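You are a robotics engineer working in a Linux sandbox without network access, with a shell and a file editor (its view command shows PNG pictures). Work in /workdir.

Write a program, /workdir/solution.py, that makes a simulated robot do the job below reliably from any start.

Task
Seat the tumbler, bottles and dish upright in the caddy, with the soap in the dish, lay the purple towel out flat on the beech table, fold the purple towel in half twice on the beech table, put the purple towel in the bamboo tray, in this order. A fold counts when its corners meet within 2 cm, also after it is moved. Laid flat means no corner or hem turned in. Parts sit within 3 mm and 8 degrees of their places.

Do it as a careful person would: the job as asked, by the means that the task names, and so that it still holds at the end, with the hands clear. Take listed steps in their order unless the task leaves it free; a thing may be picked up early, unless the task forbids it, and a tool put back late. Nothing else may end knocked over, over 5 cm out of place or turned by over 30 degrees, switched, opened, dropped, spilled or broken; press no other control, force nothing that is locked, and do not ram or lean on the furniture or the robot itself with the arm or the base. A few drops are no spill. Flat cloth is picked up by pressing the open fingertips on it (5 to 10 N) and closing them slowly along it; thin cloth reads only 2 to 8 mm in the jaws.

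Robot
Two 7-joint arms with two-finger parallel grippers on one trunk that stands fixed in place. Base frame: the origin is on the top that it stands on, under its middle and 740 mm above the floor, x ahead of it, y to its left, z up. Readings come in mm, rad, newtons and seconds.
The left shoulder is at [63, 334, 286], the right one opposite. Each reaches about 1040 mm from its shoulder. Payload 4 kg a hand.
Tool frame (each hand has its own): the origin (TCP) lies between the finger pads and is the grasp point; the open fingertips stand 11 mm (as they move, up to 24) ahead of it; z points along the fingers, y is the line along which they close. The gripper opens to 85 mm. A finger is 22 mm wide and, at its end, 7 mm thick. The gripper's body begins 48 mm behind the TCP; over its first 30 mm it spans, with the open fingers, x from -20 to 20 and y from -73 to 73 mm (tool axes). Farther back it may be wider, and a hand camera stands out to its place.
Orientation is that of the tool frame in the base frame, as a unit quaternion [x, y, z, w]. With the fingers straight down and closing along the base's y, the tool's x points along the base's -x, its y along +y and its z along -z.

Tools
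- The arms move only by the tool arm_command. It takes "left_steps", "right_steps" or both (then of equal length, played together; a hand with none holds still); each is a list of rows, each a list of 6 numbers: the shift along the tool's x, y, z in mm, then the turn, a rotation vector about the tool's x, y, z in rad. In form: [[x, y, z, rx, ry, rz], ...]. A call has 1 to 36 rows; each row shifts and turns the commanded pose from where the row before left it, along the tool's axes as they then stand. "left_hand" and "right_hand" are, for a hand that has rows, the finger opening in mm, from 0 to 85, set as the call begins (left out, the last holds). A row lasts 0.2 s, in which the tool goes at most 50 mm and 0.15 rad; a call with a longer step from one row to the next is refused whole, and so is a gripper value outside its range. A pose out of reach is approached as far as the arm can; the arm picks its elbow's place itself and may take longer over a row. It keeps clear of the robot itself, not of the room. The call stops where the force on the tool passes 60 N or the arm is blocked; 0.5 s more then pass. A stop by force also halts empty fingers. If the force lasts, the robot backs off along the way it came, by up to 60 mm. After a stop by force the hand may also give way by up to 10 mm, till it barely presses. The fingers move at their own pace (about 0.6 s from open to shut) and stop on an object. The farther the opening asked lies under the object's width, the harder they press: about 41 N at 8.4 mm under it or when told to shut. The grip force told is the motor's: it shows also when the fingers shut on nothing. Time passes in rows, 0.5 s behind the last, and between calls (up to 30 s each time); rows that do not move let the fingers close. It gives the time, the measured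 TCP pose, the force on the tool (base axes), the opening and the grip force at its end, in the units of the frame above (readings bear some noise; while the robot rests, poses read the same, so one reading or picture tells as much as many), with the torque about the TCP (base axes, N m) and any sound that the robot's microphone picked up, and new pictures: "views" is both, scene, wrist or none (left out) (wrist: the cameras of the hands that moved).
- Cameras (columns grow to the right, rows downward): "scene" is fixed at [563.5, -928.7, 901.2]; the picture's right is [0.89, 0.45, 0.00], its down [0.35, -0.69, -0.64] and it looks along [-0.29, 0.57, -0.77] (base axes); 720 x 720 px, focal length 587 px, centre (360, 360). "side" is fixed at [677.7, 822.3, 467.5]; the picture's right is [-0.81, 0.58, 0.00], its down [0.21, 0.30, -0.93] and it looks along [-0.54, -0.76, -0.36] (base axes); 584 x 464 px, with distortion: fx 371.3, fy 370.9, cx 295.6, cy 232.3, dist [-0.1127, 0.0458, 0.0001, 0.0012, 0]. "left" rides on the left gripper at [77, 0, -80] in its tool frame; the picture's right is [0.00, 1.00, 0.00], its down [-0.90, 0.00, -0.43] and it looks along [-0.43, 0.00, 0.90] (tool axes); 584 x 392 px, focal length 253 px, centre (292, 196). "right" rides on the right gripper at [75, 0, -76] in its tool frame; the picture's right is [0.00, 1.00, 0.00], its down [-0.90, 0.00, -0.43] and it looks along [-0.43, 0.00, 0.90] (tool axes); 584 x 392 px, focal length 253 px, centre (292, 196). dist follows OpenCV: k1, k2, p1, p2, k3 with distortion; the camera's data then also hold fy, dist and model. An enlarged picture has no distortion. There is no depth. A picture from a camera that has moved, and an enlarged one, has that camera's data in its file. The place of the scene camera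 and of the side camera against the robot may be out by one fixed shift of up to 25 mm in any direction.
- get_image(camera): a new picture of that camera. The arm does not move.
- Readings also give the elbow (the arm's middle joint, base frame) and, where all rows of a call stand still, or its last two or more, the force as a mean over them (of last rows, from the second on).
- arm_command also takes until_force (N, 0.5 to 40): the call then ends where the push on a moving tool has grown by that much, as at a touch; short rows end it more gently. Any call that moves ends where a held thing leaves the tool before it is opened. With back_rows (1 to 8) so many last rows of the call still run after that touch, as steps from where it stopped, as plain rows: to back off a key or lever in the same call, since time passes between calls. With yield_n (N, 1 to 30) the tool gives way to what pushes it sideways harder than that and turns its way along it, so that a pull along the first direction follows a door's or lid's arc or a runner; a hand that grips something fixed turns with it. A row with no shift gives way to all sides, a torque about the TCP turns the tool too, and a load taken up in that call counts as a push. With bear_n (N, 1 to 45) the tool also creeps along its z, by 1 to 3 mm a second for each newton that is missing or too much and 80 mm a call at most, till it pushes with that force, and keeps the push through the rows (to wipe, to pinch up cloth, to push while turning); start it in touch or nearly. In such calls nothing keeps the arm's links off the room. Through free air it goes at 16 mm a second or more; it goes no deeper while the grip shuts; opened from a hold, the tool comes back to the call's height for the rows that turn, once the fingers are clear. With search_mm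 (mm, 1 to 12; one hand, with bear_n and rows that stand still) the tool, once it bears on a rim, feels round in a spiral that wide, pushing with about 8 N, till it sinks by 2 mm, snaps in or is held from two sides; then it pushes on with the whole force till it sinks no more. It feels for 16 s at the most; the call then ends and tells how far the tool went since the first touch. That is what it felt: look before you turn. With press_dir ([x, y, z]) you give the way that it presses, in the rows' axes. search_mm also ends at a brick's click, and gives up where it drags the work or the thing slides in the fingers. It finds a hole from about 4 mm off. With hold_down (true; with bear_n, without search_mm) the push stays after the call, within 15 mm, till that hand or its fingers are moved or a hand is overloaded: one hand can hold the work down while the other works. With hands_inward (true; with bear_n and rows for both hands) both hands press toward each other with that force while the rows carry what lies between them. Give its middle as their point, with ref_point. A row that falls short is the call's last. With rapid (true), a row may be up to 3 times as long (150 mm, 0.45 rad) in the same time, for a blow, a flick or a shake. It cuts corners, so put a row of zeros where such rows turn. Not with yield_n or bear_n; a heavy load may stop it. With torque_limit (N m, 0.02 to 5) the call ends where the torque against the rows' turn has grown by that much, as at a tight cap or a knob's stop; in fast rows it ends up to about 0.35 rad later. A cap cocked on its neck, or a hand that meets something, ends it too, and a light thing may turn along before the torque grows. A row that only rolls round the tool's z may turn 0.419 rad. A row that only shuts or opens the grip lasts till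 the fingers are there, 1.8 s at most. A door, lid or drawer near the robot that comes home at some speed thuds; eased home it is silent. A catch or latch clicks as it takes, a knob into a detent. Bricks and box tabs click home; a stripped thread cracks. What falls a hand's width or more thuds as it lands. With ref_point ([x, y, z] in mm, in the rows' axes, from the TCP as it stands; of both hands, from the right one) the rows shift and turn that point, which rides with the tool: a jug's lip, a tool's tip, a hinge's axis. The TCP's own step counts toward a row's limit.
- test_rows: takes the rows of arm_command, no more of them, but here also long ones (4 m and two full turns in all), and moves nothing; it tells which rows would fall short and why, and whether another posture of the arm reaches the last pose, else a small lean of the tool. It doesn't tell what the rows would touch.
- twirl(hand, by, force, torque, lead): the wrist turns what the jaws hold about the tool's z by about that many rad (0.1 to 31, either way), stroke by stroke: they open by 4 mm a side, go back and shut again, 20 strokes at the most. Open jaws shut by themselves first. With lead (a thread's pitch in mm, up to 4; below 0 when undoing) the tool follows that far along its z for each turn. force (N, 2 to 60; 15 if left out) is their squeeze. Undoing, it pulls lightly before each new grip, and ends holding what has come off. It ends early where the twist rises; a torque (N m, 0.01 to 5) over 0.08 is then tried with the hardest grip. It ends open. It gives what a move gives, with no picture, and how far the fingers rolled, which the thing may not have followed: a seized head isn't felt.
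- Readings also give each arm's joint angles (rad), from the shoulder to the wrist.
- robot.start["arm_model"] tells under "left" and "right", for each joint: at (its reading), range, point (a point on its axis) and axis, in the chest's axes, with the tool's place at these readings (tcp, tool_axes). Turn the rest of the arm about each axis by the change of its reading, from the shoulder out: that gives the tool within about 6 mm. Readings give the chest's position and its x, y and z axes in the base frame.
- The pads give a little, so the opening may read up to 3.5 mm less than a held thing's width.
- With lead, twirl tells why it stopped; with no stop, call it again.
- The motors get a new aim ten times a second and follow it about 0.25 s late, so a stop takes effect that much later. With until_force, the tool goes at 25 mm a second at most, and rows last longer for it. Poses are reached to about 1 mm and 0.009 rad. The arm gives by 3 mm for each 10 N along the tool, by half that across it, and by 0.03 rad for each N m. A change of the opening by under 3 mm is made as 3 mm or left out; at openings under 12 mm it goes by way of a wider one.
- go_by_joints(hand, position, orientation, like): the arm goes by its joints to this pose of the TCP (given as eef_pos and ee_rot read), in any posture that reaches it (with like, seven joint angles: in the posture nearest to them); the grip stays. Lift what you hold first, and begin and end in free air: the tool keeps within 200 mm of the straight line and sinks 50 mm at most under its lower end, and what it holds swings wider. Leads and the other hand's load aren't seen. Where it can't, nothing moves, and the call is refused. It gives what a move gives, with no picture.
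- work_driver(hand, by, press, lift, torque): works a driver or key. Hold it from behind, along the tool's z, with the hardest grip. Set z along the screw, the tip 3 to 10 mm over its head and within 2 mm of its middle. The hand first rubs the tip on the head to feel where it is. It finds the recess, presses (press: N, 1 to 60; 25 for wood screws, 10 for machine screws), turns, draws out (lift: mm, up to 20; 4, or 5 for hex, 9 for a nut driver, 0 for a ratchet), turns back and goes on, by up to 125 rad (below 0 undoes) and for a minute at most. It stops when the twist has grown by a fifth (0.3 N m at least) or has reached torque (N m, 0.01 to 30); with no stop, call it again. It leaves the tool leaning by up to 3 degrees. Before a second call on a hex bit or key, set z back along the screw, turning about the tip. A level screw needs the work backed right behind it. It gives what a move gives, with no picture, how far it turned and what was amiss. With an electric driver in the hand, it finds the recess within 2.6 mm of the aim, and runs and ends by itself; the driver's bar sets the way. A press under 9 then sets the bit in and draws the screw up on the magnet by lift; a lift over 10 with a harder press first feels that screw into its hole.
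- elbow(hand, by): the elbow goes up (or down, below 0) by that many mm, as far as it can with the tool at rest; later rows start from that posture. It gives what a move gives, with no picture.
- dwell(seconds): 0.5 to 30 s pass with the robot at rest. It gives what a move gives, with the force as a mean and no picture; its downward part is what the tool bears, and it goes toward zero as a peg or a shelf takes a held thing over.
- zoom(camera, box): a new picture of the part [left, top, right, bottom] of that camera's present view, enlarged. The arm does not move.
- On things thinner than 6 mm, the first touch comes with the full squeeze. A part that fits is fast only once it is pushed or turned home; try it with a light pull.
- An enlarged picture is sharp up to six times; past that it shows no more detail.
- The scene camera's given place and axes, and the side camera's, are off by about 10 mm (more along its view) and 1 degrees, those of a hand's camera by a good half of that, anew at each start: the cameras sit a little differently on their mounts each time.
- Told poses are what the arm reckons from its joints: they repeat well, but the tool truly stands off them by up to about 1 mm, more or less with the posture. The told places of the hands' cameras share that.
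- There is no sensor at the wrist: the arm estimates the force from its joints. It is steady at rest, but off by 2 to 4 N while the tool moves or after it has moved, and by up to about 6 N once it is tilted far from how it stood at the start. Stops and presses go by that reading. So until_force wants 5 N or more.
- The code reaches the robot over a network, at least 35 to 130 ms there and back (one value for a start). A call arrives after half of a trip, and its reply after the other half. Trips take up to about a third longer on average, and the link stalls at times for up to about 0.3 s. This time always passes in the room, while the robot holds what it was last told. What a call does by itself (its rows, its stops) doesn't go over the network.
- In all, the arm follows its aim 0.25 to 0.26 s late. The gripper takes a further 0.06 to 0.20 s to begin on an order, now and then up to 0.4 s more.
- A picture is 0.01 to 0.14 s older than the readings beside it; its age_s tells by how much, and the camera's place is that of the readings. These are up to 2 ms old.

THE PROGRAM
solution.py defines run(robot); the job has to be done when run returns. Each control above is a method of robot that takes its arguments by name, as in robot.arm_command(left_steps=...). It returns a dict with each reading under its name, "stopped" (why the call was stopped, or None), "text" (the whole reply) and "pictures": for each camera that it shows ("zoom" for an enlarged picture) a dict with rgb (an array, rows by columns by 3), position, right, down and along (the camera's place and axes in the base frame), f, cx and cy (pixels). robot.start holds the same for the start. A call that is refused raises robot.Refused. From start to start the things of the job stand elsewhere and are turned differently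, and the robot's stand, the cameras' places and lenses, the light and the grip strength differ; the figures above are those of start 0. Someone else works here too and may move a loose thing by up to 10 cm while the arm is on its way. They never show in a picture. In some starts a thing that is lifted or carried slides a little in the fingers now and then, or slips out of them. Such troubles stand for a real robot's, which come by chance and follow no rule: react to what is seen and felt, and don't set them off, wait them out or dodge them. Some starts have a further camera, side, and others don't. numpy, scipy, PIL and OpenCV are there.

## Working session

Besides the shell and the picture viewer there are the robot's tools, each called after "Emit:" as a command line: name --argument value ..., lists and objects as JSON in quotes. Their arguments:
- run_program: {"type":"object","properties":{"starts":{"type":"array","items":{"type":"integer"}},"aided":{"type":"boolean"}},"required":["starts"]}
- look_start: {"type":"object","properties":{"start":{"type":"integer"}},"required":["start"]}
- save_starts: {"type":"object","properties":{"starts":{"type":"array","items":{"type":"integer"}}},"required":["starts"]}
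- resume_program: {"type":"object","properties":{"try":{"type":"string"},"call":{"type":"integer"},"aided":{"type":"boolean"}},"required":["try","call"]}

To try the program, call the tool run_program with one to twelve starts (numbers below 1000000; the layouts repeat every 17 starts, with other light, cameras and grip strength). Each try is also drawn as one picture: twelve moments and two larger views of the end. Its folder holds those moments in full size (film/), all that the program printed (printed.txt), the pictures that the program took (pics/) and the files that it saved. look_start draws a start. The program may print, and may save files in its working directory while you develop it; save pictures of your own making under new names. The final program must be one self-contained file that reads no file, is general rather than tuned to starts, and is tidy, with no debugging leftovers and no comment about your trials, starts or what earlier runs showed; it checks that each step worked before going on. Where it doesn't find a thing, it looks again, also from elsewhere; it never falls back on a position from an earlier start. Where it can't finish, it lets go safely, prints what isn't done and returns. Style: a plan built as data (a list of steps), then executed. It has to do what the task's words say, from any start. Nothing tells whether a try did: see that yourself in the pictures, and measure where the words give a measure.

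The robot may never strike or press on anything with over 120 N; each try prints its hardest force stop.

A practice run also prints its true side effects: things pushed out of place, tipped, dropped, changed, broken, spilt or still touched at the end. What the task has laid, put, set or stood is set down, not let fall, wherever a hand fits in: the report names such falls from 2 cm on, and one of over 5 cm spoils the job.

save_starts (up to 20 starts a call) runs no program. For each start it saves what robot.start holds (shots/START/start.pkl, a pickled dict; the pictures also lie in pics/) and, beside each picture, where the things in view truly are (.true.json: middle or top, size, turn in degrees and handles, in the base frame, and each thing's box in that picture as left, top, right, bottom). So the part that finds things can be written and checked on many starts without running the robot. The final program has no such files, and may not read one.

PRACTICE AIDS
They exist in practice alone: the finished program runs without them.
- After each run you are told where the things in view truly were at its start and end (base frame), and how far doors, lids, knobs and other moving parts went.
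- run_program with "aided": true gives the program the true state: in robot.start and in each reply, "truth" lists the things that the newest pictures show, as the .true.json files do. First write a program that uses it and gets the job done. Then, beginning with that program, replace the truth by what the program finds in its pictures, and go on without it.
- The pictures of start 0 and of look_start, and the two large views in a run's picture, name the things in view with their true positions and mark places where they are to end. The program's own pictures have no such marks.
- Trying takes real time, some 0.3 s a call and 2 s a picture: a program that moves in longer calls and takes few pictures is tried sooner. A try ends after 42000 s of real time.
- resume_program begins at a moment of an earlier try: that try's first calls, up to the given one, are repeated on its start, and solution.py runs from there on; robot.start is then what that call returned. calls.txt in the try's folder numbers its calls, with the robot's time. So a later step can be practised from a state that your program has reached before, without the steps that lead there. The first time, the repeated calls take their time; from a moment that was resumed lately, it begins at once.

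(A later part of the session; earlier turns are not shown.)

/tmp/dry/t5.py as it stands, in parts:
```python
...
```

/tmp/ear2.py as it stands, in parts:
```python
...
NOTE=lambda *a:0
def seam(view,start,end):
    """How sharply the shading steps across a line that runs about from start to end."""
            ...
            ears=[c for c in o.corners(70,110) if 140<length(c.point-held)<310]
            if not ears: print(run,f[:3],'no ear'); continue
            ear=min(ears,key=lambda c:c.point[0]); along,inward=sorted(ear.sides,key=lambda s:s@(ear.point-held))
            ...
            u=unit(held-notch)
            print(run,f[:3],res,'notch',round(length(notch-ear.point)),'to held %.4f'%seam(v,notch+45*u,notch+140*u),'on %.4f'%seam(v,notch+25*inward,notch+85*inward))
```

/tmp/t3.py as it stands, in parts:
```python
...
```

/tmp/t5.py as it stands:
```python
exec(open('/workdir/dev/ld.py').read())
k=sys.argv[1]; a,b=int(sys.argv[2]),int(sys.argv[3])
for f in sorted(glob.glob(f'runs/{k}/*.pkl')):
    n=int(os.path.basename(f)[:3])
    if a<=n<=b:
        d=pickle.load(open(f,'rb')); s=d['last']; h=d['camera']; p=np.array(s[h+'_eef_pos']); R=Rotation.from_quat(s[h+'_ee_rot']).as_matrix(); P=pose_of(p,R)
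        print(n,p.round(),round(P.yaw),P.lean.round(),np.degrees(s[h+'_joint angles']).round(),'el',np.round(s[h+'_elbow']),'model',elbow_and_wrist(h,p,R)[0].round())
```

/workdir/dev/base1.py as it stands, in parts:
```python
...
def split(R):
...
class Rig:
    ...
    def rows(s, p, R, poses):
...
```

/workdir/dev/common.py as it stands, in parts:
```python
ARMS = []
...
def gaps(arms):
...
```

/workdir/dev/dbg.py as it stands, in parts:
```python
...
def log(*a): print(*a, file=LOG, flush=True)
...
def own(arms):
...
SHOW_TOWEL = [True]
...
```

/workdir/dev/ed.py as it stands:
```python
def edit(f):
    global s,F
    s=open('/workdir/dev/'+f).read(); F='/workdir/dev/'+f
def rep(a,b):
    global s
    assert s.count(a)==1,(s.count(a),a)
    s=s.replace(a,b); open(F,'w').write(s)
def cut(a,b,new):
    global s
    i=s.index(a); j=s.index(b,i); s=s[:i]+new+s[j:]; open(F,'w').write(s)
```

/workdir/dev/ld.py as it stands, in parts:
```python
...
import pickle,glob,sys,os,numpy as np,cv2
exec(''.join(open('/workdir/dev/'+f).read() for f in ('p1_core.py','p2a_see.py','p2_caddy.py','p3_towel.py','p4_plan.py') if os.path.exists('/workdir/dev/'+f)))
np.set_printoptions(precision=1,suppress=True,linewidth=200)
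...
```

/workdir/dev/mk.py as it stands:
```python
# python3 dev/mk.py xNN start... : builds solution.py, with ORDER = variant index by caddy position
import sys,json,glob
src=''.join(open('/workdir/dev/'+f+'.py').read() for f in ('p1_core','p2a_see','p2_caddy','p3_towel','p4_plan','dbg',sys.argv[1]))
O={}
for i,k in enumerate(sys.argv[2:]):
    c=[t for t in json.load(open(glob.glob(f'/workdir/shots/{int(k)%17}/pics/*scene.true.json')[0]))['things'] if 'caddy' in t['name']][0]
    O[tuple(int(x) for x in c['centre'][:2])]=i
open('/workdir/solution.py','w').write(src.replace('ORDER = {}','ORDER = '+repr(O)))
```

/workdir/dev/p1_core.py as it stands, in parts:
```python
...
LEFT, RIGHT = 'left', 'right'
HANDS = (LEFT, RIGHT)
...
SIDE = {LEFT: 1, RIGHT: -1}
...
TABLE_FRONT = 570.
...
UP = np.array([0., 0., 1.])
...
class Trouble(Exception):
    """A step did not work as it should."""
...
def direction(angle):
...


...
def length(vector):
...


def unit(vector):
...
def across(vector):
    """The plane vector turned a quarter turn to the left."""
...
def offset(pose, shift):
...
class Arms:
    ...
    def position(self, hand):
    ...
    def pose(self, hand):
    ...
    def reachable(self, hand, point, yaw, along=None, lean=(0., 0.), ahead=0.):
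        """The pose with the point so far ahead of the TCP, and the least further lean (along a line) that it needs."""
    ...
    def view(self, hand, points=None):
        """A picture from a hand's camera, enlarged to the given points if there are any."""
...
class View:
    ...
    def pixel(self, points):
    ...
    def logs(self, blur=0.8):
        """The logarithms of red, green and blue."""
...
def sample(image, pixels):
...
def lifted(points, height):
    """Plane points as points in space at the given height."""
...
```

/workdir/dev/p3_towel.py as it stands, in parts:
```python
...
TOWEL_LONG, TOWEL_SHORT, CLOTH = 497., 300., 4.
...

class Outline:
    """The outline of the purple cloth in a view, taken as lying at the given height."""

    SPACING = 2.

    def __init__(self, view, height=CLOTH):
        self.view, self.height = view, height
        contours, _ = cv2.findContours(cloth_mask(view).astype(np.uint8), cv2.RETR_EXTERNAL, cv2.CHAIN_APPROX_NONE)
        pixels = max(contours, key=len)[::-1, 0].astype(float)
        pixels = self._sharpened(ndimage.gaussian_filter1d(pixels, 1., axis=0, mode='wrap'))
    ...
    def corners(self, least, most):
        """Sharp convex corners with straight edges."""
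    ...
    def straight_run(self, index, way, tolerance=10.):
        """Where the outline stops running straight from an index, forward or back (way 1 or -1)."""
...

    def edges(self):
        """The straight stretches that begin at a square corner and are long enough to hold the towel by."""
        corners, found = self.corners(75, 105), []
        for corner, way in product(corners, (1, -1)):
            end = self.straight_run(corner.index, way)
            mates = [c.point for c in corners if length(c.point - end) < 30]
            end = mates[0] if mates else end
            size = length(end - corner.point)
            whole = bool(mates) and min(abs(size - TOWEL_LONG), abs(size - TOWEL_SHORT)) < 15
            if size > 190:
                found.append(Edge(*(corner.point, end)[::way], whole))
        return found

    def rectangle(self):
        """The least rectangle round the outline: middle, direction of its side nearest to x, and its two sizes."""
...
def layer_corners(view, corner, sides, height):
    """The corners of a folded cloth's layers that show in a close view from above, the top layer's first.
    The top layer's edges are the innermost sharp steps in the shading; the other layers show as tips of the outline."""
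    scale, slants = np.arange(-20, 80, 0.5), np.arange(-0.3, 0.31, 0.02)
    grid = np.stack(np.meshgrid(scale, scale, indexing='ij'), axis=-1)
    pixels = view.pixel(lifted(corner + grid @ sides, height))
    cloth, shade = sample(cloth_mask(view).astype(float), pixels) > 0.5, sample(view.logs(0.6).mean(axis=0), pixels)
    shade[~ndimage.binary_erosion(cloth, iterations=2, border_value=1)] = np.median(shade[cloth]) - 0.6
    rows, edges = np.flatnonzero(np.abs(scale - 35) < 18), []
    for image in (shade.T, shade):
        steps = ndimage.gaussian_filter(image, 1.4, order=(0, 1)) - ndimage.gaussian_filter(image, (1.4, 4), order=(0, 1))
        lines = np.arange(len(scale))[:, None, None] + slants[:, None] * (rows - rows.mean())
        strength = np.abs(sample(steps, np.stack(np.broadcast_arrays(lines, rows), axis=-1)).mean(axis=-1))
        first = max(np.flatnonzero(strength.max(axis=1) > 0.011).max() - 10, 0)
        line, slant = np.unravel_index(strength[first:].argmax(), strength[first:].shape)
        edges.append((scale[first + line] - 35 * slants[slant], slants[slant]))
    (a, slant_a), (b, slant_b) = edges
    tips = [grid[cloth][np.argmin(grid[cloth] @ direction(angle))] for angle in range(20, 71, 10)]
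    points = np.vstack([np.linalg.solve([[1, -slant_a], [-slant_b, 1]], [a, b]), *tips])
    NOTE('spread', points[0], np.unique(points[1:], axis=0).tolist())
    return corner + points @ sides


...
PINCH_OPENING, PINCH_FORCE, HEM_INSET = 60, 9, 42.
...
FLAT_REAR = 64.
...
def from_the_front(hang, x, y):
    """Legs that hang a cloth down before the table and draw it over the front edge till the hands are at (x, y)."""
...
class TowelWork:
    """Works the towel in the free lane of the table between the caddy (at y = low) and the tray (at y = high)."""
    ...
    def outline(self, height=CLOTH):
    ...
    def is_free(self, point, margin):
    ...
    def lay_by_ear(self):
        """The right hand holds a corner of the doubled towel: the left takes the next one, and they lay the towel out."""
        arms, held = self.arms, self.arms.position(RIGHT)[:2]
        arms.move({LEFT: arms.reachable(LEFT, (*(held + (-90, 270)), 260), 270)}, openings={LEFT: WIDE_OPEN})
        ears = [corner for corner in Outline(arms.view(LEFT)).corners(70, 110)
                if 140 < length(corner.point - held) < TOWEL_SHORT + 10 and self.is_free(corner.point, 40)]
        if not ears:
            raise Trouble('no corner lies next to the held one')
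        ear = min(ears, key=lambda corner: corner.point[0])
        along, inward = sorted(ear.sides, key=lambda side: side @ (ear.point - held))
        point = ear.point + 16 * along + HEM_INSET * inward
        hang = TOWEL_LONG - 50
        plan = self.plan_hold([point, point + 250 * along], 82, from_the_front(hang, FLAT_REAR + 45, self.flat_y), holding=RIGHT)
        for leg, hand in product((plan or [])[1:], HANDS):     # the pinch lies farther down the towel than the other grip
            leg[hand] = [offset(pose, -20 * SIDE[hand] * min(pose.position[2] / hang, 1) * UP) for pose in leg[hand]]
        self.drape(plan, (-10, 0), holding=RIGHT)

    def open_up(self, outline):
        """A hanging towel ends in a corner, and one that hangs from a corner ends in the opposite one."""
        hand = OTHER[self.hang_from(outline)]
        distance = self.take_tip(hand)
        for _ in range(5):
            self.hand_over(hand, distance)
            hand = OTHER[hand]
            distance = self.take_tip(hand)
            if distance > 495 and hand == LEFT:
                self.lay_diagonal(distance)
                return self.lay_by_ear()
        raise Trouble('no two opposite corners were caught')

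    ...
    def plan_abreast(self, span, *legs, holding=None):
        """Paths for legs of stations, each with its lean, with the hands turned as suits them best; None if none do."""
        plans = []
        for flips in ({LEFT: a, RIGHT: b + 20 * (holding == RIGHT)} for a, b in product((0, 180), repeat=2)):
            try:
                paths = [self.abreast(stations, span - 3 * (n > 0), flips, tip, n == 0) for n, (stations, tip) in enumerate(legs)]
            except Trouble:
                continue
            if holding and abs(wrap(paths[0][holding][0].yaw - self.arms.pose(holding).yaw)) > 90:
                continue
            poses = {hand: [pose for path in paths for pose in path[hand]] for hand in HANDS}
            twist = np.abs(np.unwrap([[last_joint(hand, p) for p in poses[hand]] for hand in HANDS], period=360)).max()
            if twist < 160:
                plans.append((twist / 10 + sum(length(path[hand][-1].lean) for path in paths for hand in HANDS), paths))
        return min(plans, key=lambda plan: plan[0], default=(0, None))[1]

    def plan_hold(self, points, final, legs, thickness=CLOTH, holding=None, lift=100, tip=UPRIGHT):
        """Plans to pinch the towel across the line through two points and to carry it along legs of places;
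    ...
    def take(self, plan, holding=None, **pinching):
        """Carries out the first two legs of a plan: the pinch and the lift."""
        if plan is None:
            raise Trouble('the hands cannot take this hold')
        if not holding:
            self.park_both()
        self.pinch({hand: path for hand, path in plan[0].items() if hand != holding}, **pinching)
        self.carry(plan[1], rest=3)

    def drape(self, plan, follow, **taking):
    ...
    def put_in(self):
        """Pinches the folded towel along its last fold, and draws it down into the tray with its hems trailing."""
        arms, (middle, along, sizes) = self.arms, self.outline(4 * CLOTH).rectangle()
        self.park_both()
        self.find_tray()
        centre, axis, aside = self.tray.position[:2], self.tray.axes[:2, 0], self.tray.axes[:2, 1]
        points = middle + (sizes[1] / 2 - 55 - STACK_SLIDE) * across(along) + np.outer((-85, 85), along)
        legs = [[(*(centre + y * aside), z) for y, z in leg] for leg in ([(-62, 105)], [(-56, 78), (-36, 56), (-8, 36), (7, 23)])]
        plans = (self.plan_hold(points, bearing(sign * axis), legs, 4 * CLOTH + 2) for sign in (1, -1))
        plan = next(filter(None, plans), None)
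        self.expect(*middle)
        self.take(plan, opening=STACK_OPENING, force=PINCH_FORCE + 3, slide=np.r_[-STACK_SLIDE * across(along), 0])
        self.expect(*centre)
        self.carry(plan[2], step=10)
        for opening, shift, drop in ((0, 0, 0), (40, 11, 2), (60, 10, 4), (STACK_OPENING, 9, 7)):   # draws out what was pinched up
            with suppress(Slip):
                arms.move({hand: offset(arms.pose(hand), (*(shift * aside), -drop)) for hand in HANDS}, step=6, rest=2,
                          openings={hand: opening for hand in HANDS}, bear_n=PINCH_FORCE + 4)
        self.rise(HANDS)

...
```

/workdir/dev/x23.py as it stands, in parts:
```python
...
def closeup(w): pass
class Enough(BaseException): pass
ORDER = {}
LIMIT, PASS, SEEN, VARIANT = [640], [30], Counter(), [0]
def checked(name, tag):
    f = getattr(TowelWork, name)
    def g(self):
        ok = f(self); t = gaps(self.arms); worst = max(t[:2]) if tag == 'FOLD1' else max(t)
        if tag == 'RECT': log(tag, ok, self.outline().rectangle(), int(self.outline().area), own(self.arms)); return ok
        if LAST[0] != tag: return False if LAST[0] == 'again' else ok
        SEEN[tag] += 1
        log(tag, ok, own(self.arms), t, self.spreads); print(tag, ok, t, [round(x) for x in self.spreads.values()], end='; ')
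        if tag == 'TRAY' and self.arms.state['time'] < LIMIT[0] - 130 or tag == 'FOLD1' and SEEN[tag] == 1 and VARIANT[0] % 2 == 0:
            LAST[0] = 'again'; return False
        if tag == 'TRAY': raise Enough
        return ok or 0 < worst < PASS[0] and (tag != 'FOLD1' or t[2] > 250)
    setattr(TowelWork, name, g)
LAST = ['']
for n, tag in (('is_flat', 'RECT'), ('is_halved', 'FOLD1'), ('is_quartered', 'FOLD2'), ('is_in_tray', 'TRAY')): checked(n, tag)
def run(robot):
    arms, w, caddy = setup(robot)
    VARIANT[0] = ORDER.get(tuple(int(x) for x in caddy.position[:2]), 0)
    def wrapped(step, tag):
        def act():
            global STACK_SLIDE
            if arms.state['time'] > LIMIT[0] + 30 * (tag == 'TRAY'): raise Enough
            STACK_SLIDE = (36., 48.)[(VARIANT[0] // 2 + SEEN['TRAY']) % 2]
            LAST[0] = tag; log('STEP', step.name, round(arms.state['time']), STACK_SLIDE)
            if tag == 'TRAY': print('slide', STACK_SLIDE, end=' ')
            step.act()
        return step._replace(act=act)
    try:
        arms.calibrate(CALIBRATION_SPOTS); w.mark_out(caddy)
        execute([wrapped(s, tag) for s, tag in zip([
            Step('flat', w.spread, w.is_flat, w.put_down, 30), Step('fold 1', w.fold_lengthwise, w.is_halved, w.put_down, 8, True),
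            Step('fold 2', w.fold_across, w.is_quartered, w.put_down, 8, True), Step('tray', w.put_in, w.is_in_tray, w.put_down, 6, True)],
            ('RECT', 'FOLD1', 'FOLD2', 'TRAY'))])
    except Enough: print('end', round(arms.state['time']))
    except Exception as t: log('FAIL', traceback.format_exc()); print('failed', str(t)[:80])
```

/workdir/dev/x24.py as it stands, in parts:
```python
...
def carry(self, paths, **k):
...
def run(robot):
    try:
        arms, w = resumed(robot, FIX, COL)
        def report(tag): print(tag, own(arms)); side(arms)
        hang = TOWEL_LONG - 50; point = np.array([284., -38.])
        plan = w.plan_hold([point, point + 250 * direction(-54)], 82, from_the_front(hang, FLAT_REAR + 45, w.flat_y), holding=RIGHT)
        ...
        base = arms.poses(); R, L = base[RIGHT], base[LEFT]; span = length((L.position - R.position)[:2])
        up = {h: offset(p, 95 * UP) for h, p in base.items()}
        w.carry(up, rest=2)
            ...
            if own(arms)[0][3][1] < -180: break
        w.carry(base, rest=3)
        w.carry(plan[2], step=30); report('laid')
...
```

```bash
cd /workdir; python3 - <<'EOF'
s=open('dev/x24.py').read()
i=s.index("        up = {h: offset"); j=s.index("        w.carry(base, rest=3)")
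s=s[:i]+'''        def at(b, yaw, x=530):
            return {h: arms.reachable(h, (*(np.array([x, w.flat_y]) + SIDE[h] * (span - 6) / 2 * direction(b)), 500 - 20 * SIDE[h]), yaw if h == RIGHT else min(b + 180, 285)) for h in HANDS}
        def go(*ps, **k): w.carry({h: [p[h] for p in ps] for h in HANDS}, **k)
        go(at(82, 102, 622), at(82, 102), rest=2); report('up')
        for b in (115, 135, 155):
            go(at((b + 82) / 2, 42), at(b, 42), rest=5); report(f'turned {b}')
            go(at((b + 82) / 2, 42), at(82, 102), rest=5); report('back')
            if own(arms)[0][3][1] < -180: break
        go(at(82, 102, 622))
'''+s[j:]
open('dev/x24.py','w').write(s)
EOF
python3 dev/mk.py x24; cd /tmp/dry; python3 t5.py 2>&1 | cut -c1-100 | head -22
```

```text
up ([[408, -120, 3], [247, -200, 3], [180, -143, 14], [431, -62, 5]], 0.25)
turned 115 ([[408, -120, 3], [247, -200, 3], [180, -143, 14], [431, -62, 5]], 0.25)
back ([[408, -120, 3], [247, -200, 3], [180, -143, 14], [431, -62, 5]], 0.25)
turned 135 ([[408, -120, 3], [247, -200, 3], [180, -143, 14], [431, -62, 5]], 0.25)
back ([[408, -120, 3], [247, -200, 3], [180, -143, 14], [431, -62, 5]], 0.25)
turned 155 ([[408, -120, 3], [247, -200, 3], [180, -143, 14], [431, -62, 5]], 0.25)
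back ([[408, -120, 3], [247, -200, 3], [180, -143, 14], [431, -62, 5]], 0.25)
laid ([[408, -120, 3], [247, -200, 3], [180, -143, 14], [431, -62, 5]], 0.25)
False ([[408, -120, 3], [247, -200, 3], [180, -143, 14], [431, -62, 5]], 0.25)
-200,3],[180,-143,14],[431,-62,5]],0.25)  
009_go t10 L[420, -9, 480]w5.0F0 R[640, -111, 520]w5.0F0 ([[408,-120,3],[247,-200,3],[180,-143,14],[
010_go t11 L[547, 60, 480]w5.0F0 R[513, -180, 520]w5.0F0 ([[408,-120,3],[247,-200,3],[180,-143,14],[
011_go t12 L[639, 60, 480]w5.0F0 R[605, -180, 520]w5.0F0 ([[408,-120,3],[247,-200,3],[180,-143,14],[
012_ t13 L[636, 63, 395]w5.0F0 R[605, -184, 440]w5.0F0 ([[408,-120,3],[247,-200,3],[180,-143,14],[43
013_ t14 L[227, 62, 108]w5.0F0 R[194, -180, 120]w5.0F0 ([[408,-120,3],[247,-200,3],[180,-143,14],[43
014_ t15 L[126, 62, 33]w5.0F0 R[94, -174, 39]w5.0F0 ([[408,-120,3],[247,-200,3],[180,-143,14],[431,-
015_release t16 L[116, 62, 33]w70.0F0 R[84, -174, 44]w70.0F0 ([[408,-120,3],[247,-200,3],[180,-143,1
016_release_rise t17 L[250, 122, 260]w70.0F0 R[250, -234, 260]w70.0F0 ([[408,-120,3],[247,-200,3],[1
017_outline_survey t18 L[400, 241, 330]w70.0F0 R[330, -40, 370]w85.0F0 ([[408,-120,3],[247,-200,3],[
018_outline_survey PIC right
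019_outline_survey t19 L[400, 241, 330]w70.0F0 R[340, -60, 420]w85.0F0 ([[408,-120,3],[247,-200,3],[
020_outline_survey PIC right
```

Emit:
resume_program --try "023_start23" --call 82 --aided true

```text
start 23: the program ran to its end; ended at 207 s after 17 calls; force stops 0; side effects: none; picture: runs/026_start23/film.png
truly, at the start (base frame, mm): bamboo caddy middle [411.0, -389.0, 22.0], turned 91.0 degrees; teal tumbler middle [184.0, -579.0, 48.0], turned -52.0 degrees; travel bottle middle [248.0, -508.0, 47.0], turned -4.0 degrees; travel bottle middle [331.0, -638.0, 15.0], turned 4.0 degrees; travel bottle middle [545.0, -574.0, 41.0], turned 168.0 degrees; china soap dish middle [436.0, -581.0, 15.0], turned 175.0 degrees; pink guest soap middle [534.0, -511.0, 18.0], turned -95.0 degrees; purple towel middle [302.0, -131.0, 22.0], its own corners [[408.0, -120.0, 3.0], [247.0, -200.0, 3.0], [180.0, -142.0, 14.0], [431.0, -62.0, 5.0]], 25% lying open; beech table top [180.0, -105.0, 0.0], turned 90.0 degrees; towel tray top [388.0, 266.0, 6.0], turned 96.0 degrees; boot dryer key middle [-136.0, -840.0, 190.0], slid to -0.0 (shut 0.0, open 4.0); bamboo tray middle [388.0, 266.0, 18.0], turned 96.0 degrees; grey parts board middle [361.0, -482.0, 3.0], turned 89.0 degrees
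truly, at the end (base frame, mm): bamboo caddy middle [411.0, -389.0, 22.0], turned 91.0 degrees; teal tumbler middle [184.0, -579.0, 48.0], turned -52.0 degrees; travel bottle middle [248.0, -508.0, 47.0], turned -4.0 degrees; travel bottle middle [331.0, -638.0, 15.0], turned 4.0 degrees; travel bottle middle [545.0, -574.0, 41.0], turned 168.0 degrees; china soap dish middle [436.0, -581.0, 15.0], turned 175.0 degrees; pink guest soap middle [534.0, -511.0, 18.0], turned -95.0 degrees; purple towel middle [310.0, -73.0, 4.0], its own corners [[568.0, 54.0, 3.0], [136.0, 72.0, 3.0], [79.0, -208.0, 7.0], [529.0, -242.0, 8.0]], 91% lying open; beech table top [180.0, -105.0, 0.0], turned 90.0 degrees; towel tray top [388.0, 266.0, 6.0], turned 96.0 degrees; bamboo tray middle [388.0, 266.0, 18.0], turned 96.0 degrees
truly, parts that move: boot dryer key slides from 0 (shut) to 4 (open) mm: -0 at the start, -0 to -0 on the way, -0 at the end
up ([[525, 9, 16], [550, 37, 440], [519, -190, 508], [623, -65, 91]], 0.09)
turned 115 ([[467, 0, 15], [490, 36, 438], [567, -176, 501], [610, -220, 64]], 0.09)
back ([[517, 24, 14], [546, 41, 437], [524, -196, 504], [508, -232, 68]], 0.07)
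laid ([[568, 54, 3], [133, 71, 1], [94, -197, 32], [529, -242, 8]], 0.89)
False ([[568, 54, 3], [136, 72, 3], [79, -208, 7], [529, -242, 8]], 0.91)
```

```bash
cd /workdir; cat > /tmp/e7.py <<'EOF'
exec(open('/workdir/dev/ed.py').read()); edit('p3_towel.py')
rep('''    def edges(self):
''','''    def seam(self, start, way):
        """How sharply the shading steps across the line from a point on, as it does along the edge of an upper layer."""
        grid = start + np.arange(30, 110, 2)[:, None, None] * way + np.arange(-16, 16, 0.5)[:, None] * across(way)
        shade = sample(self.view.logs(0.6).mean(axis=0), self.view.pixel(lifted(grid, self.height + CLOTH)))
        return np.median(np.abs(shading_steps(shade)).max(axis=1))

    def edges(self):
''')
rep('''        steps = ndimage.gaussian_filter(image, 1.4, order=(0, 1)) - ndimage.gaussian_filter(image, (1.4, 4), order=(0, 1))
        lines = np.arange(len(scale))[:, None, None] + slants[:, None] * (rows - rows.mean())
        strength = np.abs(sample(steps, np.stack(np.broadcast_arrays(lines, rows), axis=-1)).mean(axis=-1))
''','''        lines = np.arange(len(scale))[:, None, None] + slants[:, None] * (rows - rows.mean())
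        strength = np.abs(sample(shading_steps(image), np.stack(np.broadcast_arrays(lines, rows), axis=-1)).mean(axis=-1))
''')
rep('''class Outline:
''','''def shading_steps(image):
    """The sharp part of an image's slope along its rows."""
    return ndimage.gaussian_filter(image, 1.4, order=(0, 1)) - ndimage.gaussian_filter(image, (1.4, 4), order=(0, 1))


class Outline:
''')
cut("        ears = [corner for corner in Outline(arms.view(LEFT))","    def open_up",'''        outline = Outline(arms.view(LEFT))
        ears = [corner for corner in outline.corners(70, 110)
                if 140 < length(corner.point - held) < TOWEL_SHORT + 10 and self.is_free(corner.point, 40)]
        if not ears:
            raise Trouble('no corner lies next to the held one')
        ear = min(ears, key=lambda corner: corner.point[0])
        along, inward = sorted(ear.sides, key=lambda side: side @ (ear.point - held))
        point, hang = ear.point + 16 * along + HEM_INSET * inward, TOWEL_LONG - 50
        plan = self.plan_hold([point, point + 250 * along], 82, from_the_front(hang, FLAT_REAR + 45, self.flat_y), holding=RIGHT)
        for leg, hand in product(plan[1:], HANDS):      # the pinch lies farther down the towel than the other grip
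            leg[hand] = [offset(pose, -20 * SIDE[hand] * min(pose.position[2] / hang, 1) * UP) for pose in leg[hand]]
        notch = outline.straight_run(ear.index, 1 if inward is ear.sides[0] else -1, 5.)
        NOTE('seams', outline.seam(notch, unit(held - notch)) * 1000, outline.seam(notch, inward) * 1000)
        if outline.seam(notch, unit(held - notch)) > 2 * outline.seam(notch, inward):
            # The corner is the lower layer's, so the long edge would hang folded in; turning the hands swings it open.
            for hand, spin in ((LEFT, 33), (RIGHT, -60)):
                above, place = plan[1][hand][1], (TABLE_FRONT - 40, self.flat_y) + 121 * SIDE[hand] * direction(115)
                plan[1][hand][2:2] = 6 * [arms.reachable(hand, (*place, above.position[2]), above.yaw + spin)]
        self.drape(plan, (-10, 0), holding=RIGHT)

''')
rep('''with the hands turned as suits them best; None if none do."""''','''with the hands turned as suits them best; empty if none do."""''')
rep("default=(0, None))[1]","default=(0, []))[1]")
rep("        if plan is None:\n","        if not plan:\n")
rep("plan = next(filter(None, plans), None)","plan = next(filter(None, plans), [])")
rep("        if outline.seam(notch, unit(held - notch)) > 2","        if plan and outline.seam(notch, unit(held - notch)) > 2")
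EOF
python3 /tmp/e7.py; cd runs; python3 - <<'EOF'
s=open('/tmp/ear2.py').read()
s=s.replace("'to held %.4f'%seam(v,notch+45*u,notch+140*u),'on %.4f'%seam(v,notch+25*inward,notch+85*inward))","'%.1f'%(o.seam(notch,u)/o.seam(notch,inward)),end=' | ')")
s=s.replace("print(run,f[:3],res,'notch',round(length(notch-ear.point)),","print(run[1:3],run[9:],f[:3],res,").replace("print(run,f[:3],'no ear'); ","")
open('/tmp/ear2.py','w').write(s)
EOF
python3 /tmp/ear2.py 019_* 021_* 022_* 023_*
```

```text
19 12 050 0.99 0.1 | 19 13 049 0.92 0.2 | 19 15 050 0.96 0.1 | 19 4 049 0.99 0.1 | 21 0 054 0.97 0.1 | 21 1 054 0.98 0.1 | 21 11 054 0.97 0.1 | 21 3 056 0.98 0.1 | 21 5 054 0.96 0.1 | 21 8 088 0.96 0.2 | 22 17 195 0.99 0.1 | 22 19 186 0.97 0.1 | 22 20 198 0.98 0.1 | 22 21 325 0.76 8.7 | 22 22 219 0.21 5.4 | 22 22 283 0.51 6.3 | 22 22 357 1.0 4.0 | 23 23 078 0.82 9.3 | 23 23 245 0.98 2.9 | 23 24 054 0.98 0.1 | 23 24 184 0.91 0.2 | 23 25 054 0.97 0.1 | 23 25 170 0.74 10.0 | 23 26 053 0.97 0.1 | 23 26 261 0.97 0.1 | 23 27 054 0.98 0.1 | 23 27 175 0.73 7.4 | 23 27 323 0.98 8.1 | 23 28 054 0.98 0.1 | 23 28 317 0.98 7.5 | 
```

```bash
cd /workdir; python3 - <<'EOF'
exec(open('/workdir/dev/ed.py').read()); edit('p3_towel.py')
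rep("held - notch)) > 2 * outline","held - notch)) > 3 * outline")
open('dev/x25.py','w').write(open('dev/common.py').read()+'''class Enough(BaseException): pass
ORDER = {}
LIMIT, LAST = [720], ['']
def checked(name, tag):
    f = getattr(TowelWork, name)
    def g(self):
        ok = f(self); t = gaps(self.arms)
        if tag == 'RECT': log(tag, ok, self.outline().rectangle(), int(self.outline().area), own(self.arms)); return ok
        seen = [round(length(c[:, None] - c).max(), 1) for c in self.corners.values()]
        log(tag, ok, own(self.arms), t, seen)
        if LAST[0] == tag: print(tag, ok, t[:2] if tag == 'FOLD1' else max(t), *seen, end='; ')
        return ok
    setattr(TowelWork, name, g)
for n, tag in (('is_flat', 'RECT'), ('is_halved', 'FOLD1'), ('is_quartered', 'FOLD2'), ('is_in_tray', 'TRAY')): checked(n, tag)
_open = TowelWork.open_up
def open_up(self, outline):
    if self.arms.state['time'] > LIMIT[0]: raise Enough
    return _open(self, outline)
TowelWork.open_up = open_up
_plan = make_plan
def make_plan(arms):
    ARMS[:] = [arms]
    def wrapped(step):
        def act():
            if arms.state['time'] > LIMIT[0] + 250: raise Enough
            SHOW_TOWEL[0] = 'towel' in step.name; log('STEP', step.name, round(arms.state['time']))
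            LAST[0] = {'half': 'FOLD1', 'again': 'FOLD2', 'tray': 'TRAY'}.get(step.name.split()[-1])
            if step.name == 'find the tray': print('caddy done at', round(arms.state['time']))
            step.act()
        return step._replace(act=act)
    return [wrapped(s) for s in _plan(arms)]
_run = run
def run(robot):
    try: _run(robot); print('t', round(ARMS[0].state['time']))
    except Enough: print('out of time')
    except Exception as t: log('FAIL', traceback.format_exc()); print('failed', str(t)[:80])
''')
EOF
python3 dev/mk.py x25; cd /tmp/dry; python3 t3.py 1 6 7 8 9 10 2>&1 | cut -c1-220 | tail -40; cat t1.py
```

```text
== 1
caddy done at 88
drape FOLD1 True [180, 263] 4.2 4.2; FOLD2 True 263 4.2; TRAY True 263 4.2; The job is done.
t 148
222 calls
== 6
caddy done at 88
drape FOLD1 True [180, 264] 4.2 4.2; FOLD2 True 264 4.2; TRAY True 264 4.2; The job is done.
t 148
222 calls
== 7
caddy done at 87
drape FOLD1 True [180, 263] 4.2 4.2; FOLD2 True 263 4.2; TRAY True 263 4.2; The job is done.
t 147
221 calls
== 8
caddy done at 87
drape FOLD1 True [180, 264] 4.2 4.2; FOLD2 True 264 4.2; TRAY True 264 4.2; The job is done.
t 147
221 calls
== 9
caddy done at 96
drape FOLD1 True [180, 263] 4.2 4.2; FOLD2 True 263 4.2; TRAY True 263 4.2; The job is done.
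t 156
233 calls
== 10
caddy done at 97
drape FOLD1 True [180, 264] 4.2 4.2; FOLD2 True 264 4.2; TRAY True 264 4.2; The job is done.
t 157
235 calls
import warnings; warnings.simplefilter("ignore")
import sys; sys.path[:0]=['/workdir','/workdir/dev']
import fake, solution as S, numpy as np, traceback, builtins
S.pickle=type('P',(),{'dump':staticmethod(lambda *a:0)}); S.cv2.imwrite=lambda *a:0; S.open=lambda *a:builtins.open('/dev/null','wb')
fake.Robot.zoom=lambda s,camera,box: dict(s.st,pictures={'zoom':s.get_image(camera)['pictures'][camera]})
for k in map(int,sys.argv[1:]):
    r=fake.Robot(k); arms,w,cd=S.setup(r); t=[x for x in r.start['truth'] if x['name']=='towel tray'][0]
    S.find_rims=lambda *a:(S.Thing(S.TRAY,np.r_[t['top'][:2],0],S.turn((0,0,t['yaw']+90))),1)
    S.layer_corners=lambda v,c,*a:np.array([c,c+3]); S.LIMIT[0]=1e9; S.align=lambda v,m:np.zeros(6); S.scene=S.side=lambda a:None; S.print=lambda *a,**k:0
    def T(name,f):
        try: return f()
        except S.Trouble as t: print('  TROUBLE',name,t,[ (x.name,x.lineno) for x in traceback.extract_tb(t.__traceback__)][2:-1]); w.put_down()
    T('cal',lambda:arms.calibrate(S.CALIBRATION_SPOTS)); T('mark',lambda:w.mark_out(cd)); low,high=w.low,w.high
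    print('== start',k,round(low),round(high),round(w.flat_y),round(w.fold_y))
    def put(size,mid,turn=0): r.size,r.mid,r.turn=size,mid,turn; w.expect(*mid)
    put((300,200),(302,(low+high)/2-50))
    ob=w.lay_by_ear
    def lbe():
        h=arms.position('right')[:2]; r.size=(500,300); r.turn=35; r.mid=h+(-5,-10)+250*S.direction(35)+150*S.direction(125)
        ob(); r.turn=0
    w.lay_by_ear=lbe
    T('open',w.spread)
    put((494,300),(312,w.flat_y)); T('forward',w.spread)
    put((490,300),(380,w.flat_y)); T('drag',w.spread)
    put((497,297),(312,w.flat_y)); assert w.is_flat(); T('fold1',w.fold_lengthwise); put((250,297),(420,w.fold_y)); T('close',lambda:S.closeup(w))
    put((250,297),(420,w.fold_y)); w.folds=1; T('unfold',w.spread); assert w.folds==0 and w.lays==1
    put((250,297),(420,w.fold_y)); assert w.is_halved(); T('fold2',w.fold_across)
    for a in (0,12,-12):
        put((250,150),(420,w.fold_y-50),a); assert w.is_quartered(); T('close',lambda:S.closeup(w)); T(f'put{a}',w.put_in)
    put((250,150),t['top'][:2],t['yaw']-90); assert w.is_in_tray(); T('close',lambda:S.closeup(w))
    w.folds=2; T('out',lambda:w.hang_from(w.outline())); T('down',w.put_down); T('park',w.park_both); assert w.is_parked()
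```

```bash
cd /tmp/dry; sed -i "s/T('close',lambda:S.closeup(w))/0/g; s/^    ob=w.lay_by_ear/    ob=w.lay_by_ear; import itertools; cy=itertools.cycle([1,1,1,.1]); S.Outline.seam=lambda *a:next(cy)/" t1.py; python3 t1.py 0 1 2 3 4 5 6 7 8 9 10 11 12 13 14 15 16 2>&1 | cut -c1-220 | tail -40; grep -c . log.txt; grep "seams" -A4 log.txt | tail -6 | cut -c1-100
```

```text
== start 0 -287 146 -60 -50
== start 1 -328 151 -60 -50
== start 2 -329 151 -60 -50
== start 3 -284 152 -60 -50
== start 4 -423 60 -105 -132
  ELBOW right (-131, [114.0, -214.0, 484.0]) ['drape', 'take']
== start 5 -339 163 -60 -50
== start 6 -349 151 -60 -50
== start 7 -374 157 -60 -50
== start 8 -425 97 -68 -95
== start 9 -348 177 -60 -50
== start 10 -310 156 -60 -50
== start 11 -266 184 -60 -36
== start 12 -335 163 -60 -50
== start 13 -378 186 -60 -50
== start 14 -318 147 -60 -50
== start 15 -364 157 -60 -50
== start 16 -324 150 -60 -50
0
```

```bash
cd /workdir
python3 dev/mk.py x25
```

```text
(no output)
```

Emit:
run_program --starts '[18,40,41,42,43,44]' --aided true

```text
start 18: the program ran to its end; ended at 800 s after 368 calls; force stops 0; side effects: none; picture: runs/027_start18/film.png
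truly, at the start (base frame, mm): bamboo caddy middle [273.0, -390.0, 22.0], turned -100.0 degrees; teal tumbler middle [225.0, -599.0, 47.0], turned 7.0 degrees; travel bottle middle [302.0, -490.0, 47.0], turned 90.0 degrees; travel bottle middle [388.0, -548.0, 47.0], turned 101.0 degrees; travel bottle middle [498.0, -631.0, 15.0], turned -6.0 degrees; china soap dish middle [471.0, -516.0, 15.0], turned 90.0 degrees; pink guest soap middle [379.0, -491.0, 20.0], turned 90.0 degrees; purple towel middle [302.0, -131.0, 22.0], its own corners [[408.0, -120.0, 3.0], [247.0, -200.0, 3.0], [180.0, -142.0, 14.0], [431.0, -62.0, 5.0]], 25% lying open; beech table top [180.0, -105.0, 0.0], turned 90.0 degrees; towel tray top [395.0, 253.0, 6.0], turned 91.0 degrees; grey parts board middle [354.0, -470.0, 3.0], turned 90.0 degrees; bamboo tray middle [395.0, 253.0, 18.0], turned 91.0 degrees
truly, at the end (base frame, mm): bamboo caddy middle [273.0, -390.0, 22.0], turned -100.0 degrees; teal tumbler middle [377.0, -409.0, 62.0], turned 71.0 degrees; travel bottle middle [321.0, -382.0, 59.0], turned 130.0 degrees; travel bottle middle [251.0, -369.0, 59.0], turned 98.0 degrees; travel bottle middle [281.0, -408.0, 59.0], turned 17.0 degrees; china soap dish middle [181.0, -373.0, 27.0], turned 80.0 degrees; pink guest soap middle [181.0, -372.0, 37.0], turned -100.0 degrees; purple towel middle [407.0, -63.0, -3.0], its own corners [[596.0, 86.0, -69.0], [196.0, 77.0, 3.0], [166.0, -213.0, 3.0], [601.0, -204.0, -67.0]], 86% lying open; beech table top [180.0, -105.0, 0.0], turned 90.0 degrees; towel tray top [395.0, 253.0, 6.0], turned 91.0 degrees; bamboo tray middle [395.0, 253.0, 18.0], turned 91.0 degrees
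caddy done at 291
drape draw_back FOLD1 False [17, 22] 1.1 23.1; unfold Step "lay the towel out flat": no corner lies next to the held one
drape out of time

start 40: the program ran to its end; ended at 229 s after 152 calls; force stops 0; side effects: none; picture: runs/027_start40/film.png
truly, at the start (base frame, mm): bamboo caddy middle [411.0, -389.0, 22.0], turned 91.0 degrees; teal tumbler middle [184.0, -579.0, 48.0], turned -52.0 degrees; travel bottle middle [248.0, -508.0, 47.0], turned -4.0 degrees; travel bottle middle [331.0, -638.0, 15.0], turned 4.0 degrees; travel bottle middle [545.0, -574.0, 41.0], turned 168.0 degrees; china soap dish middle [436.0, -581.0, 15.0], turned 175.0 degrees; pink guest soap middle [534.0, -511.0, 18.0], turned -95.0 degrees; purple towel middle [302.0, -131.0, 22.0], its own corners [[408.0, -120.0, 3.0], [247.0, -200.0, 3.0], [180.0, -143.0, 14.0], [431.0, -62.0, 5.0]], 25% lying open; beech table top [180.0, -105.0, 0.0], turned 90.0 degrees; towel tray top [388.0, 266.0, 6.0], turned 96.0 degrees; boot dryer key middle [-136.0, -840.0, 190.0], slid to -0.0 (shut 0.0, open 4.0); bamboo tray middle [388.0, 266.0, 18.0], turned 96.0 degrees; grey parts board middle [361.0, -482.0, 3.0], turned 89.0 degrees
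truly, at the end (base frame, mm): bamboo caddy middle [411.0, -389.0, 22.0], turned 91.0 degrees; teal tumbler middle [100.0, -598.0, 27.0], turned -84.0 degrees; travel bottle middle [248.0, -508.0, 47.0], turned -4.0 degrees; travel bottle middle [331.0, -638.0, 15.0], turned 4.0 degrees; travel bottle middle [545.0, -574.0, 41.0], turned 168.0 degrees; china soap dish middle [436.0, -581.0, 15.0], turned 175.0 degrees; pink guest soap middle [534.0, -511.0, 18.0], turned -95.0 degrees; purple towel middle [302.0, -131.0, 22.0], its own corners [[408.0, -120.0, 3.0], [247.0, -200.0, 3.0], [180.0, -143.0, 14.0], [431.0, -62.0, 5.0]], 25% lying open; beech table top [180.0, -105.0, 0.0], turned 90.0 degrees; towel tray top [388.0, 266.0, 6.0], turned 96.0 degrees; grey parts board middle [361.0, -482.0, 3.0], turned 89.0 degrees; bamboo tray middle [388.0, 266.0, 18.0], turned 96.0 degrees
truly, parts that move: boot dryer key slides from 0 (shut) to 4 (open) mm: -0 at the start, -0 to -0 on the way, -0 at the end
Step "seat part 1 of 6 in the caddy": stopped in row 6 (right hand): the held thing left the tool; the commanded pose is now the measured one
Step "seat part 1 of 6 in the caddy": the tumbler is not where it was
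Step "seat part 1 of 6 in the caddy": the tumbler is not where it was
Step "seat part 1 of 6 in the caddy": the tumbler is not where it was
Step "seat part 1 of 6 in the caddy": the tumbler is not where it was
Step "seat part 1 of 6 in the caddy": the tumbler is not where it was
Not done: seat part 1 of 6 in the caddy; seat part 2 of 6 in the caddy; seat part 3 of 6 in the caddy; seat part 4 of 6 in the caddy; seat part 5 of 6 in the caddy; seat part 6 of 6 in the caddy; find the tray; lay the towel out flat; fold the towel in half; fold the towel in half again; put the towel in the tray; free the view of the caddy; see that the parts still sit in the caddy; take the hands clear.
t 229

start 41: the program ran to its end; ended at 768 s after 395 calls; force stops 0; side effects: none; picture: runs/027_start41/film.png
truly, at the start (base frame, mm): bamboo caddy middle [370.0, -411.0, 22.0], turned 90.0 degrees; teal tumbler middle [185.0, -505.0, 47.0], turned 109.0 degrees; travel bottle middle [266.0, -497.0, 47.0], turned -24.0 degrees; travel bottle middle [285.0, -561.0, 47.0], turned -46.0 degrees; travel bottle middle [456.0, -633.0, 15.0], turned -1.0 degrees; china soap dish middle [509.0, -516.0, 15.0], turned 104.0 degrees; pink guest soap middle [386.0, -509.0, 20.0], turned 103.0 degrees; purple towel middle [302.0, -131.0, 22.0], its own corners [[408.0, -120.0, 3.0], [247.0, -200.0, 3.0], [180.0, -143.0, 14.0], [431.0, -62.0, 5.0]], 25% lying open; beech table top [180.0, -105.0, 0.0], turned 90.0 degrees; towel tray top [400.0, 258.0, 6.0], turned 89.0 degrees; grey parts board middle [370.0, -475.0, 3.0], turned 90.0 degrees
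truly, at the end (base frame, mm): bamboo caddy middle [378.0, -411.0, 22.0], turned 90.0 degrees; teal tumbler middle [273.0, -410.0, 62.0], turned -164.0 degrees; travel bottle middle [369.0, -396.0, 59.0], turned 3.0 degrees; travel bottle middle [333.0, -427.0, 59.0], turned 18.0 degrees; travel bottle middle [404.0, -428.0, 59.0], turned -92.0 degrees; china soap dish middle [474.0, -411.0, 27.0], turned 90.0 degrees; pink guest soap middle [475.0, -411.0, 37.0], turned 88.0 degrees; purple towel middle [383.0, -162.0, 23.0], its own corners [[330.0, -159.0, 3.0], [352.0, -222.0, 3.0], [373.0, -258.0, 8.0], [337.0, 62.0, 24.0]], 29% lying open; beech table top [180.0, -105.0, 0.0], turned 90.0 degrees; towel tray top [400.0, 258.0, 6.0], turned 89.0 degrees; bamboo tray middle [400.0, 258.0, 18.0], turned 89.0 degrees
Step "seat part 6 of 6 in the caddy": the caddy is not where it was
caddy done at 308
drape draw_back FOLD1 True [14, 20] 14.6 19.3; FOLD2 False 24 25.2; Step "lay the towel out flat": no two opposite corners were caught
out of time

start 42: the program ran to its end; ended at 769 s after 370 calls; force stops 0; side effects: none; picture: runs/027_start42/film.png
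truly, at the start (base frame, mm): bamboo caddy middle [265.0, -462.0, 22.0], turned 90.0 degrees; teal tumbler middle [246.0, -652.0, 47.0], turned 8.0 degrees; travel bottle middle [242.0, -571.0, 47.0], turned -114.0 degrees; travel bottle middle [459.0, -683.0, 15.0], turned -176.0 degrees; travel bottle middle [316.0, -582.0, 47.0], turned -23.0 degrees; china soap dish middle [488.0, -570.0, 15.0], turned 90.0 degrees; pink guest soap middle [544.0, -468.0, 18.0], turned 73.0 degrees; purple towel middle [302.0, -181.0, 22.0], its own corners [[408.0, -170.0, 3.0], [247.0, -250.0, 3.0], [180.0, -192.0, 14.0], [431.0, -112.0, 5.0]], 25% lying open; beech table top [180.0, -155.0, 0.0], turned 90.0 degrees; towel tray top [407.0, 202.0, 6.0], turned 88.0 degrees; grey parts board middle [370.0, -525.0, 3.0], turned 90.0 degrees; bamboo tray middle [407.0, 202.0, 18.0], turned 88.0 degrees
truly, at the end (base frame, mm): bamboo caddy middle [265.0, -462.0, 22.0], turned 90.0 degrees; teal tumbler middle [160.0, -463.0, 62.0], turned 31.0 degrees; travel bottle middle [291.0, -478.0, 59.0], turned -96.0 degrees; travel bottle middle [254.0, -446.0, 59.0], turned 1.0 degrees; travel bottle middle [219.0, -478.0, 59.0], turned 38.0 degrees; china soap dish middle [359.0, -462.0, 27.0], turned 90.0 degrees; pink guest soap middle [360.0, -461.0, 37.0], turned 90.0 degrees; purple towel middle [289.0, -63.0, 7.0], its own corners [[554.0, 25.0, 3.0], [98.0, 61.0, 3.0], [52.0, -195.0, 3.0], [458.0, 25.0, 9.0]], 62% lying open; beech table top [180.0, -155.0, 0.0], turned 90.0 degrees; towel tray top [407.0, 202.0, 6.0], turned 88.0 degrees; bamboo tray middle [407.0, 202.0, 18.0], turned 88.0 degrees
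caddy done at 237
drape draw_back FOLD1 False [11, 18] 0.9 19.8; unfold out of time

start 43: the program ran to its end; ended at 795 s after 420 calls; force stops 0; side effects: none; picture: runs/027_start43/film.png
truly, at the start (base frame, mm): bamboo caddy middle [427.0, -397.0, 22.0], turned 95.0 degrees; teal tumbler middle [210.0, -505.0, 50.0], turned 116.0 degrees; travel bottle middle [399.0, -600.0, 41.0], turned 91.0 degrees; travel bottle middle [295.0, -616.0, 15.0], turned -178.0 degrees; travel bottle middle [469.0, -631.0, 15.0], turned 2.0 degrees; china soap dish middle [538.0, -561.0, 14.0], turned 161.0 degrees; pink guest soap middle [394.0, -489.0, 20.0], turned 89.0 degrees; purple towel middle [302.0, -131.0, 22.0], its own corners [[408.0, -120.0, 3.0], [247.0, -200.0, 3.0], [180.0, -143.0, 14.0], [431.0, -62.0, 5.0]], 25% lying open; beech table top [180.0, -105.0, 0.0], turned 90.0 degrees; towel tray top [378.0, 284.0, 6.0], turned 87.0 degrees; boot dryer key middle [-136.0, -840.0, 190.0], slid to -0.0 (shut 0.0, open 4.0); grey parts board middle [370.0, -469.0, 3.0], turned 89.0 degrees
truly, at the end (base frame, mm): bamboo caddy middle [428.0, -397.0, 22.0], turned 95.0 degrees; teal tumbler middle [323.0, -407.0, 62.0], turned 159.0 degrees; travel bottle middle [384.0, -417.0, 59.0], turned 57.0 degrees; travel bottle middle [455.0, -410.0, 59.0], turned -150.0 degrees; travel bottle middle [416.0, -383.0, 59.0], turned 97.0 degrees; china soap dish middle [523.0, -389.0, 27.0], turned -85.0 degrees; pink guest soap middle [525.0, -387.0, 37.0], turned 97.0 degrees; purple towel middle [376.0, 285.0, 21.0], its own corners [[252.0, 231.0, 15.0], [253.0, 233.0, 9.0], [252.0, 248.0, 29.0], [251.0, 229.0, 25.0]], 24% lying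 open; beech table top [180.0, -105.0, 0.0], turned 90.0 degrees; towel tray top [378.0, 284.0, 6.0], turned 87.0 degrees; bamboo tray middle [378.0, 284.0, 18.0], turned 87.0 degrees; grey parts board middle [370.0, -469.0, 3.0], turned 89.0 degrees
truly, parts that move: boot dryer key slides from 0 (shut) to 4 (open) mm: -0 at the start, -0 to -0 on the way, -0 at the end
Step "seat part 2 of 6 in the caddy": stopped in row 10 (right hand): the held thing left the tool; the commanded pose is now the measured one
Step "seat part 4 of 6 in the caddy": stopped in row 5 (right hand): the held thing left the tool; the commanded pose is now the measured one
Step "seat part 5 of 6 in the caddy": stopped in row 6 (right hand): the held thing left the tool; the commanded pose is now the measured one
Step "seat part 6 of 6 in the caddy": the caddy is not where it was
Step "seat part 6 of 6 in the caddy": the caddy is not where it was
caddy done at 486
drape draw_back FOLD1 True [12, 16] 2.5 19.4; FOLD2 True 19 18.7; TRAY False 19 20.7; out of time

start 44: the program ran to its end; ended at 322 s after 193 calls; force stops 0; side effects: none; picture: runs/027_start44/film.png
truly, at the start (base frame, mm): bamboo caddy middle [282.0, -350.0, 20.0], turned -89.0 degrees; teal tumbler middle [242.0, -472.0, 50.0], turned -117.0 degrees; travel bottle middle [540.0, -600.0, 41.0], turned -131.0 degrees; travel bottle middle [214.0, -635.0, 15.0], turned -3.0 degrees; travel bottle middle [415.0, -563.0, 47.0], turned 178.0 degrees; china soap dish middle [516.0, -462.0, 15.0], turned 0.0 degrees; pink guest soap middle [365.0, -514.0, 20.0], turned 175.0 degrees; purple towel middle [302.0, -131.0, 22.0], its own corners [[408.0, -120.0, 3.0], [247.0, -200.0, 3.0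], [180.0, -142.0, 14.0], [431.0, -62.0, 5.0]], 25% lying open; beech table top [180.0, -105.0, 0.0], turned 90.0 degrees; towel tray top [385.0, 258.0, 6.0], turned 89.0 degrees; grey parts board middle [370.0, -475.0, 3.0], turned 90.0 degrees
truly, at the end (base frame, mm): bamboo caddy middle [282.0, -350.0, 20.0], turned -89.0 degrees; teal tumbler middle [242.0, -472.0, 50.0], turned -117.0 degrees; travel bottle middle [540.0, -600.0, 41.0], turned -131.0 degrees; travel bottle middle [214.0, -635.0, 15.0], turned -3.0 degrees; travel bottle middle [415.0, -563.0, 47.0], turned 178.0 degrees; china soap dish middle [187.0, -352.0, 25.0], turned -88.0 degrees; pink guest soap middle [336.0, -509.0, 25.0], turned 86.0 degrees; purple towel middle [302.0, -131.0, 22.0], its own corners [[408.0, -120.0, 3.0], [247.0, -200.0, 3.0], [180.0, -142.0, 14.0], [431.0, -62.0, 5.0]], 25% lying open; beech table top [180.0, -105.0, 0.0], turned 90.0 degrees; towel tray top [385.0, 258.0, 6.0], turned 89.0 degrees; bamboo tray middle [385.0, 258.0, 18.0], turned 89.0 degrees; grey parts board middle [370.0, -475.0, 3.0], turned 90.0 degrees
Step "seat part 2 of 6 in the caddy": stopped in row 4 (right hand): the held thing left the tool; the commanded pose is now the measured one
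Step "seat part 2 of 6 in the caddy": the soap is not in the jaws
Step "seat part 2 of 6 in the caddy": the soap is not in the jaws
Step "seat part 2 of 6 in the caddy": the soap is not in the jaws
Step "seat part 2 of 6 in the caddy": the soap is not in the jaws
Step "seat part 2 of 6 in the caddy": the soap is not where it was
Not done: seat part 2 of 6 in the caddy; seat part 3 of 6 in the caddy; seat part 4 of 6 in the caddy; seat part 5 of 6 in the caddy; seat part 6 of 6 in the caddy; find the tray; lay the towel out flat; fold the towel in half; fold the towel in half again; put the towel in the tray; free the view of the caddy; see that the parts still sit in the caddy; take the hands clear.
t 322
```

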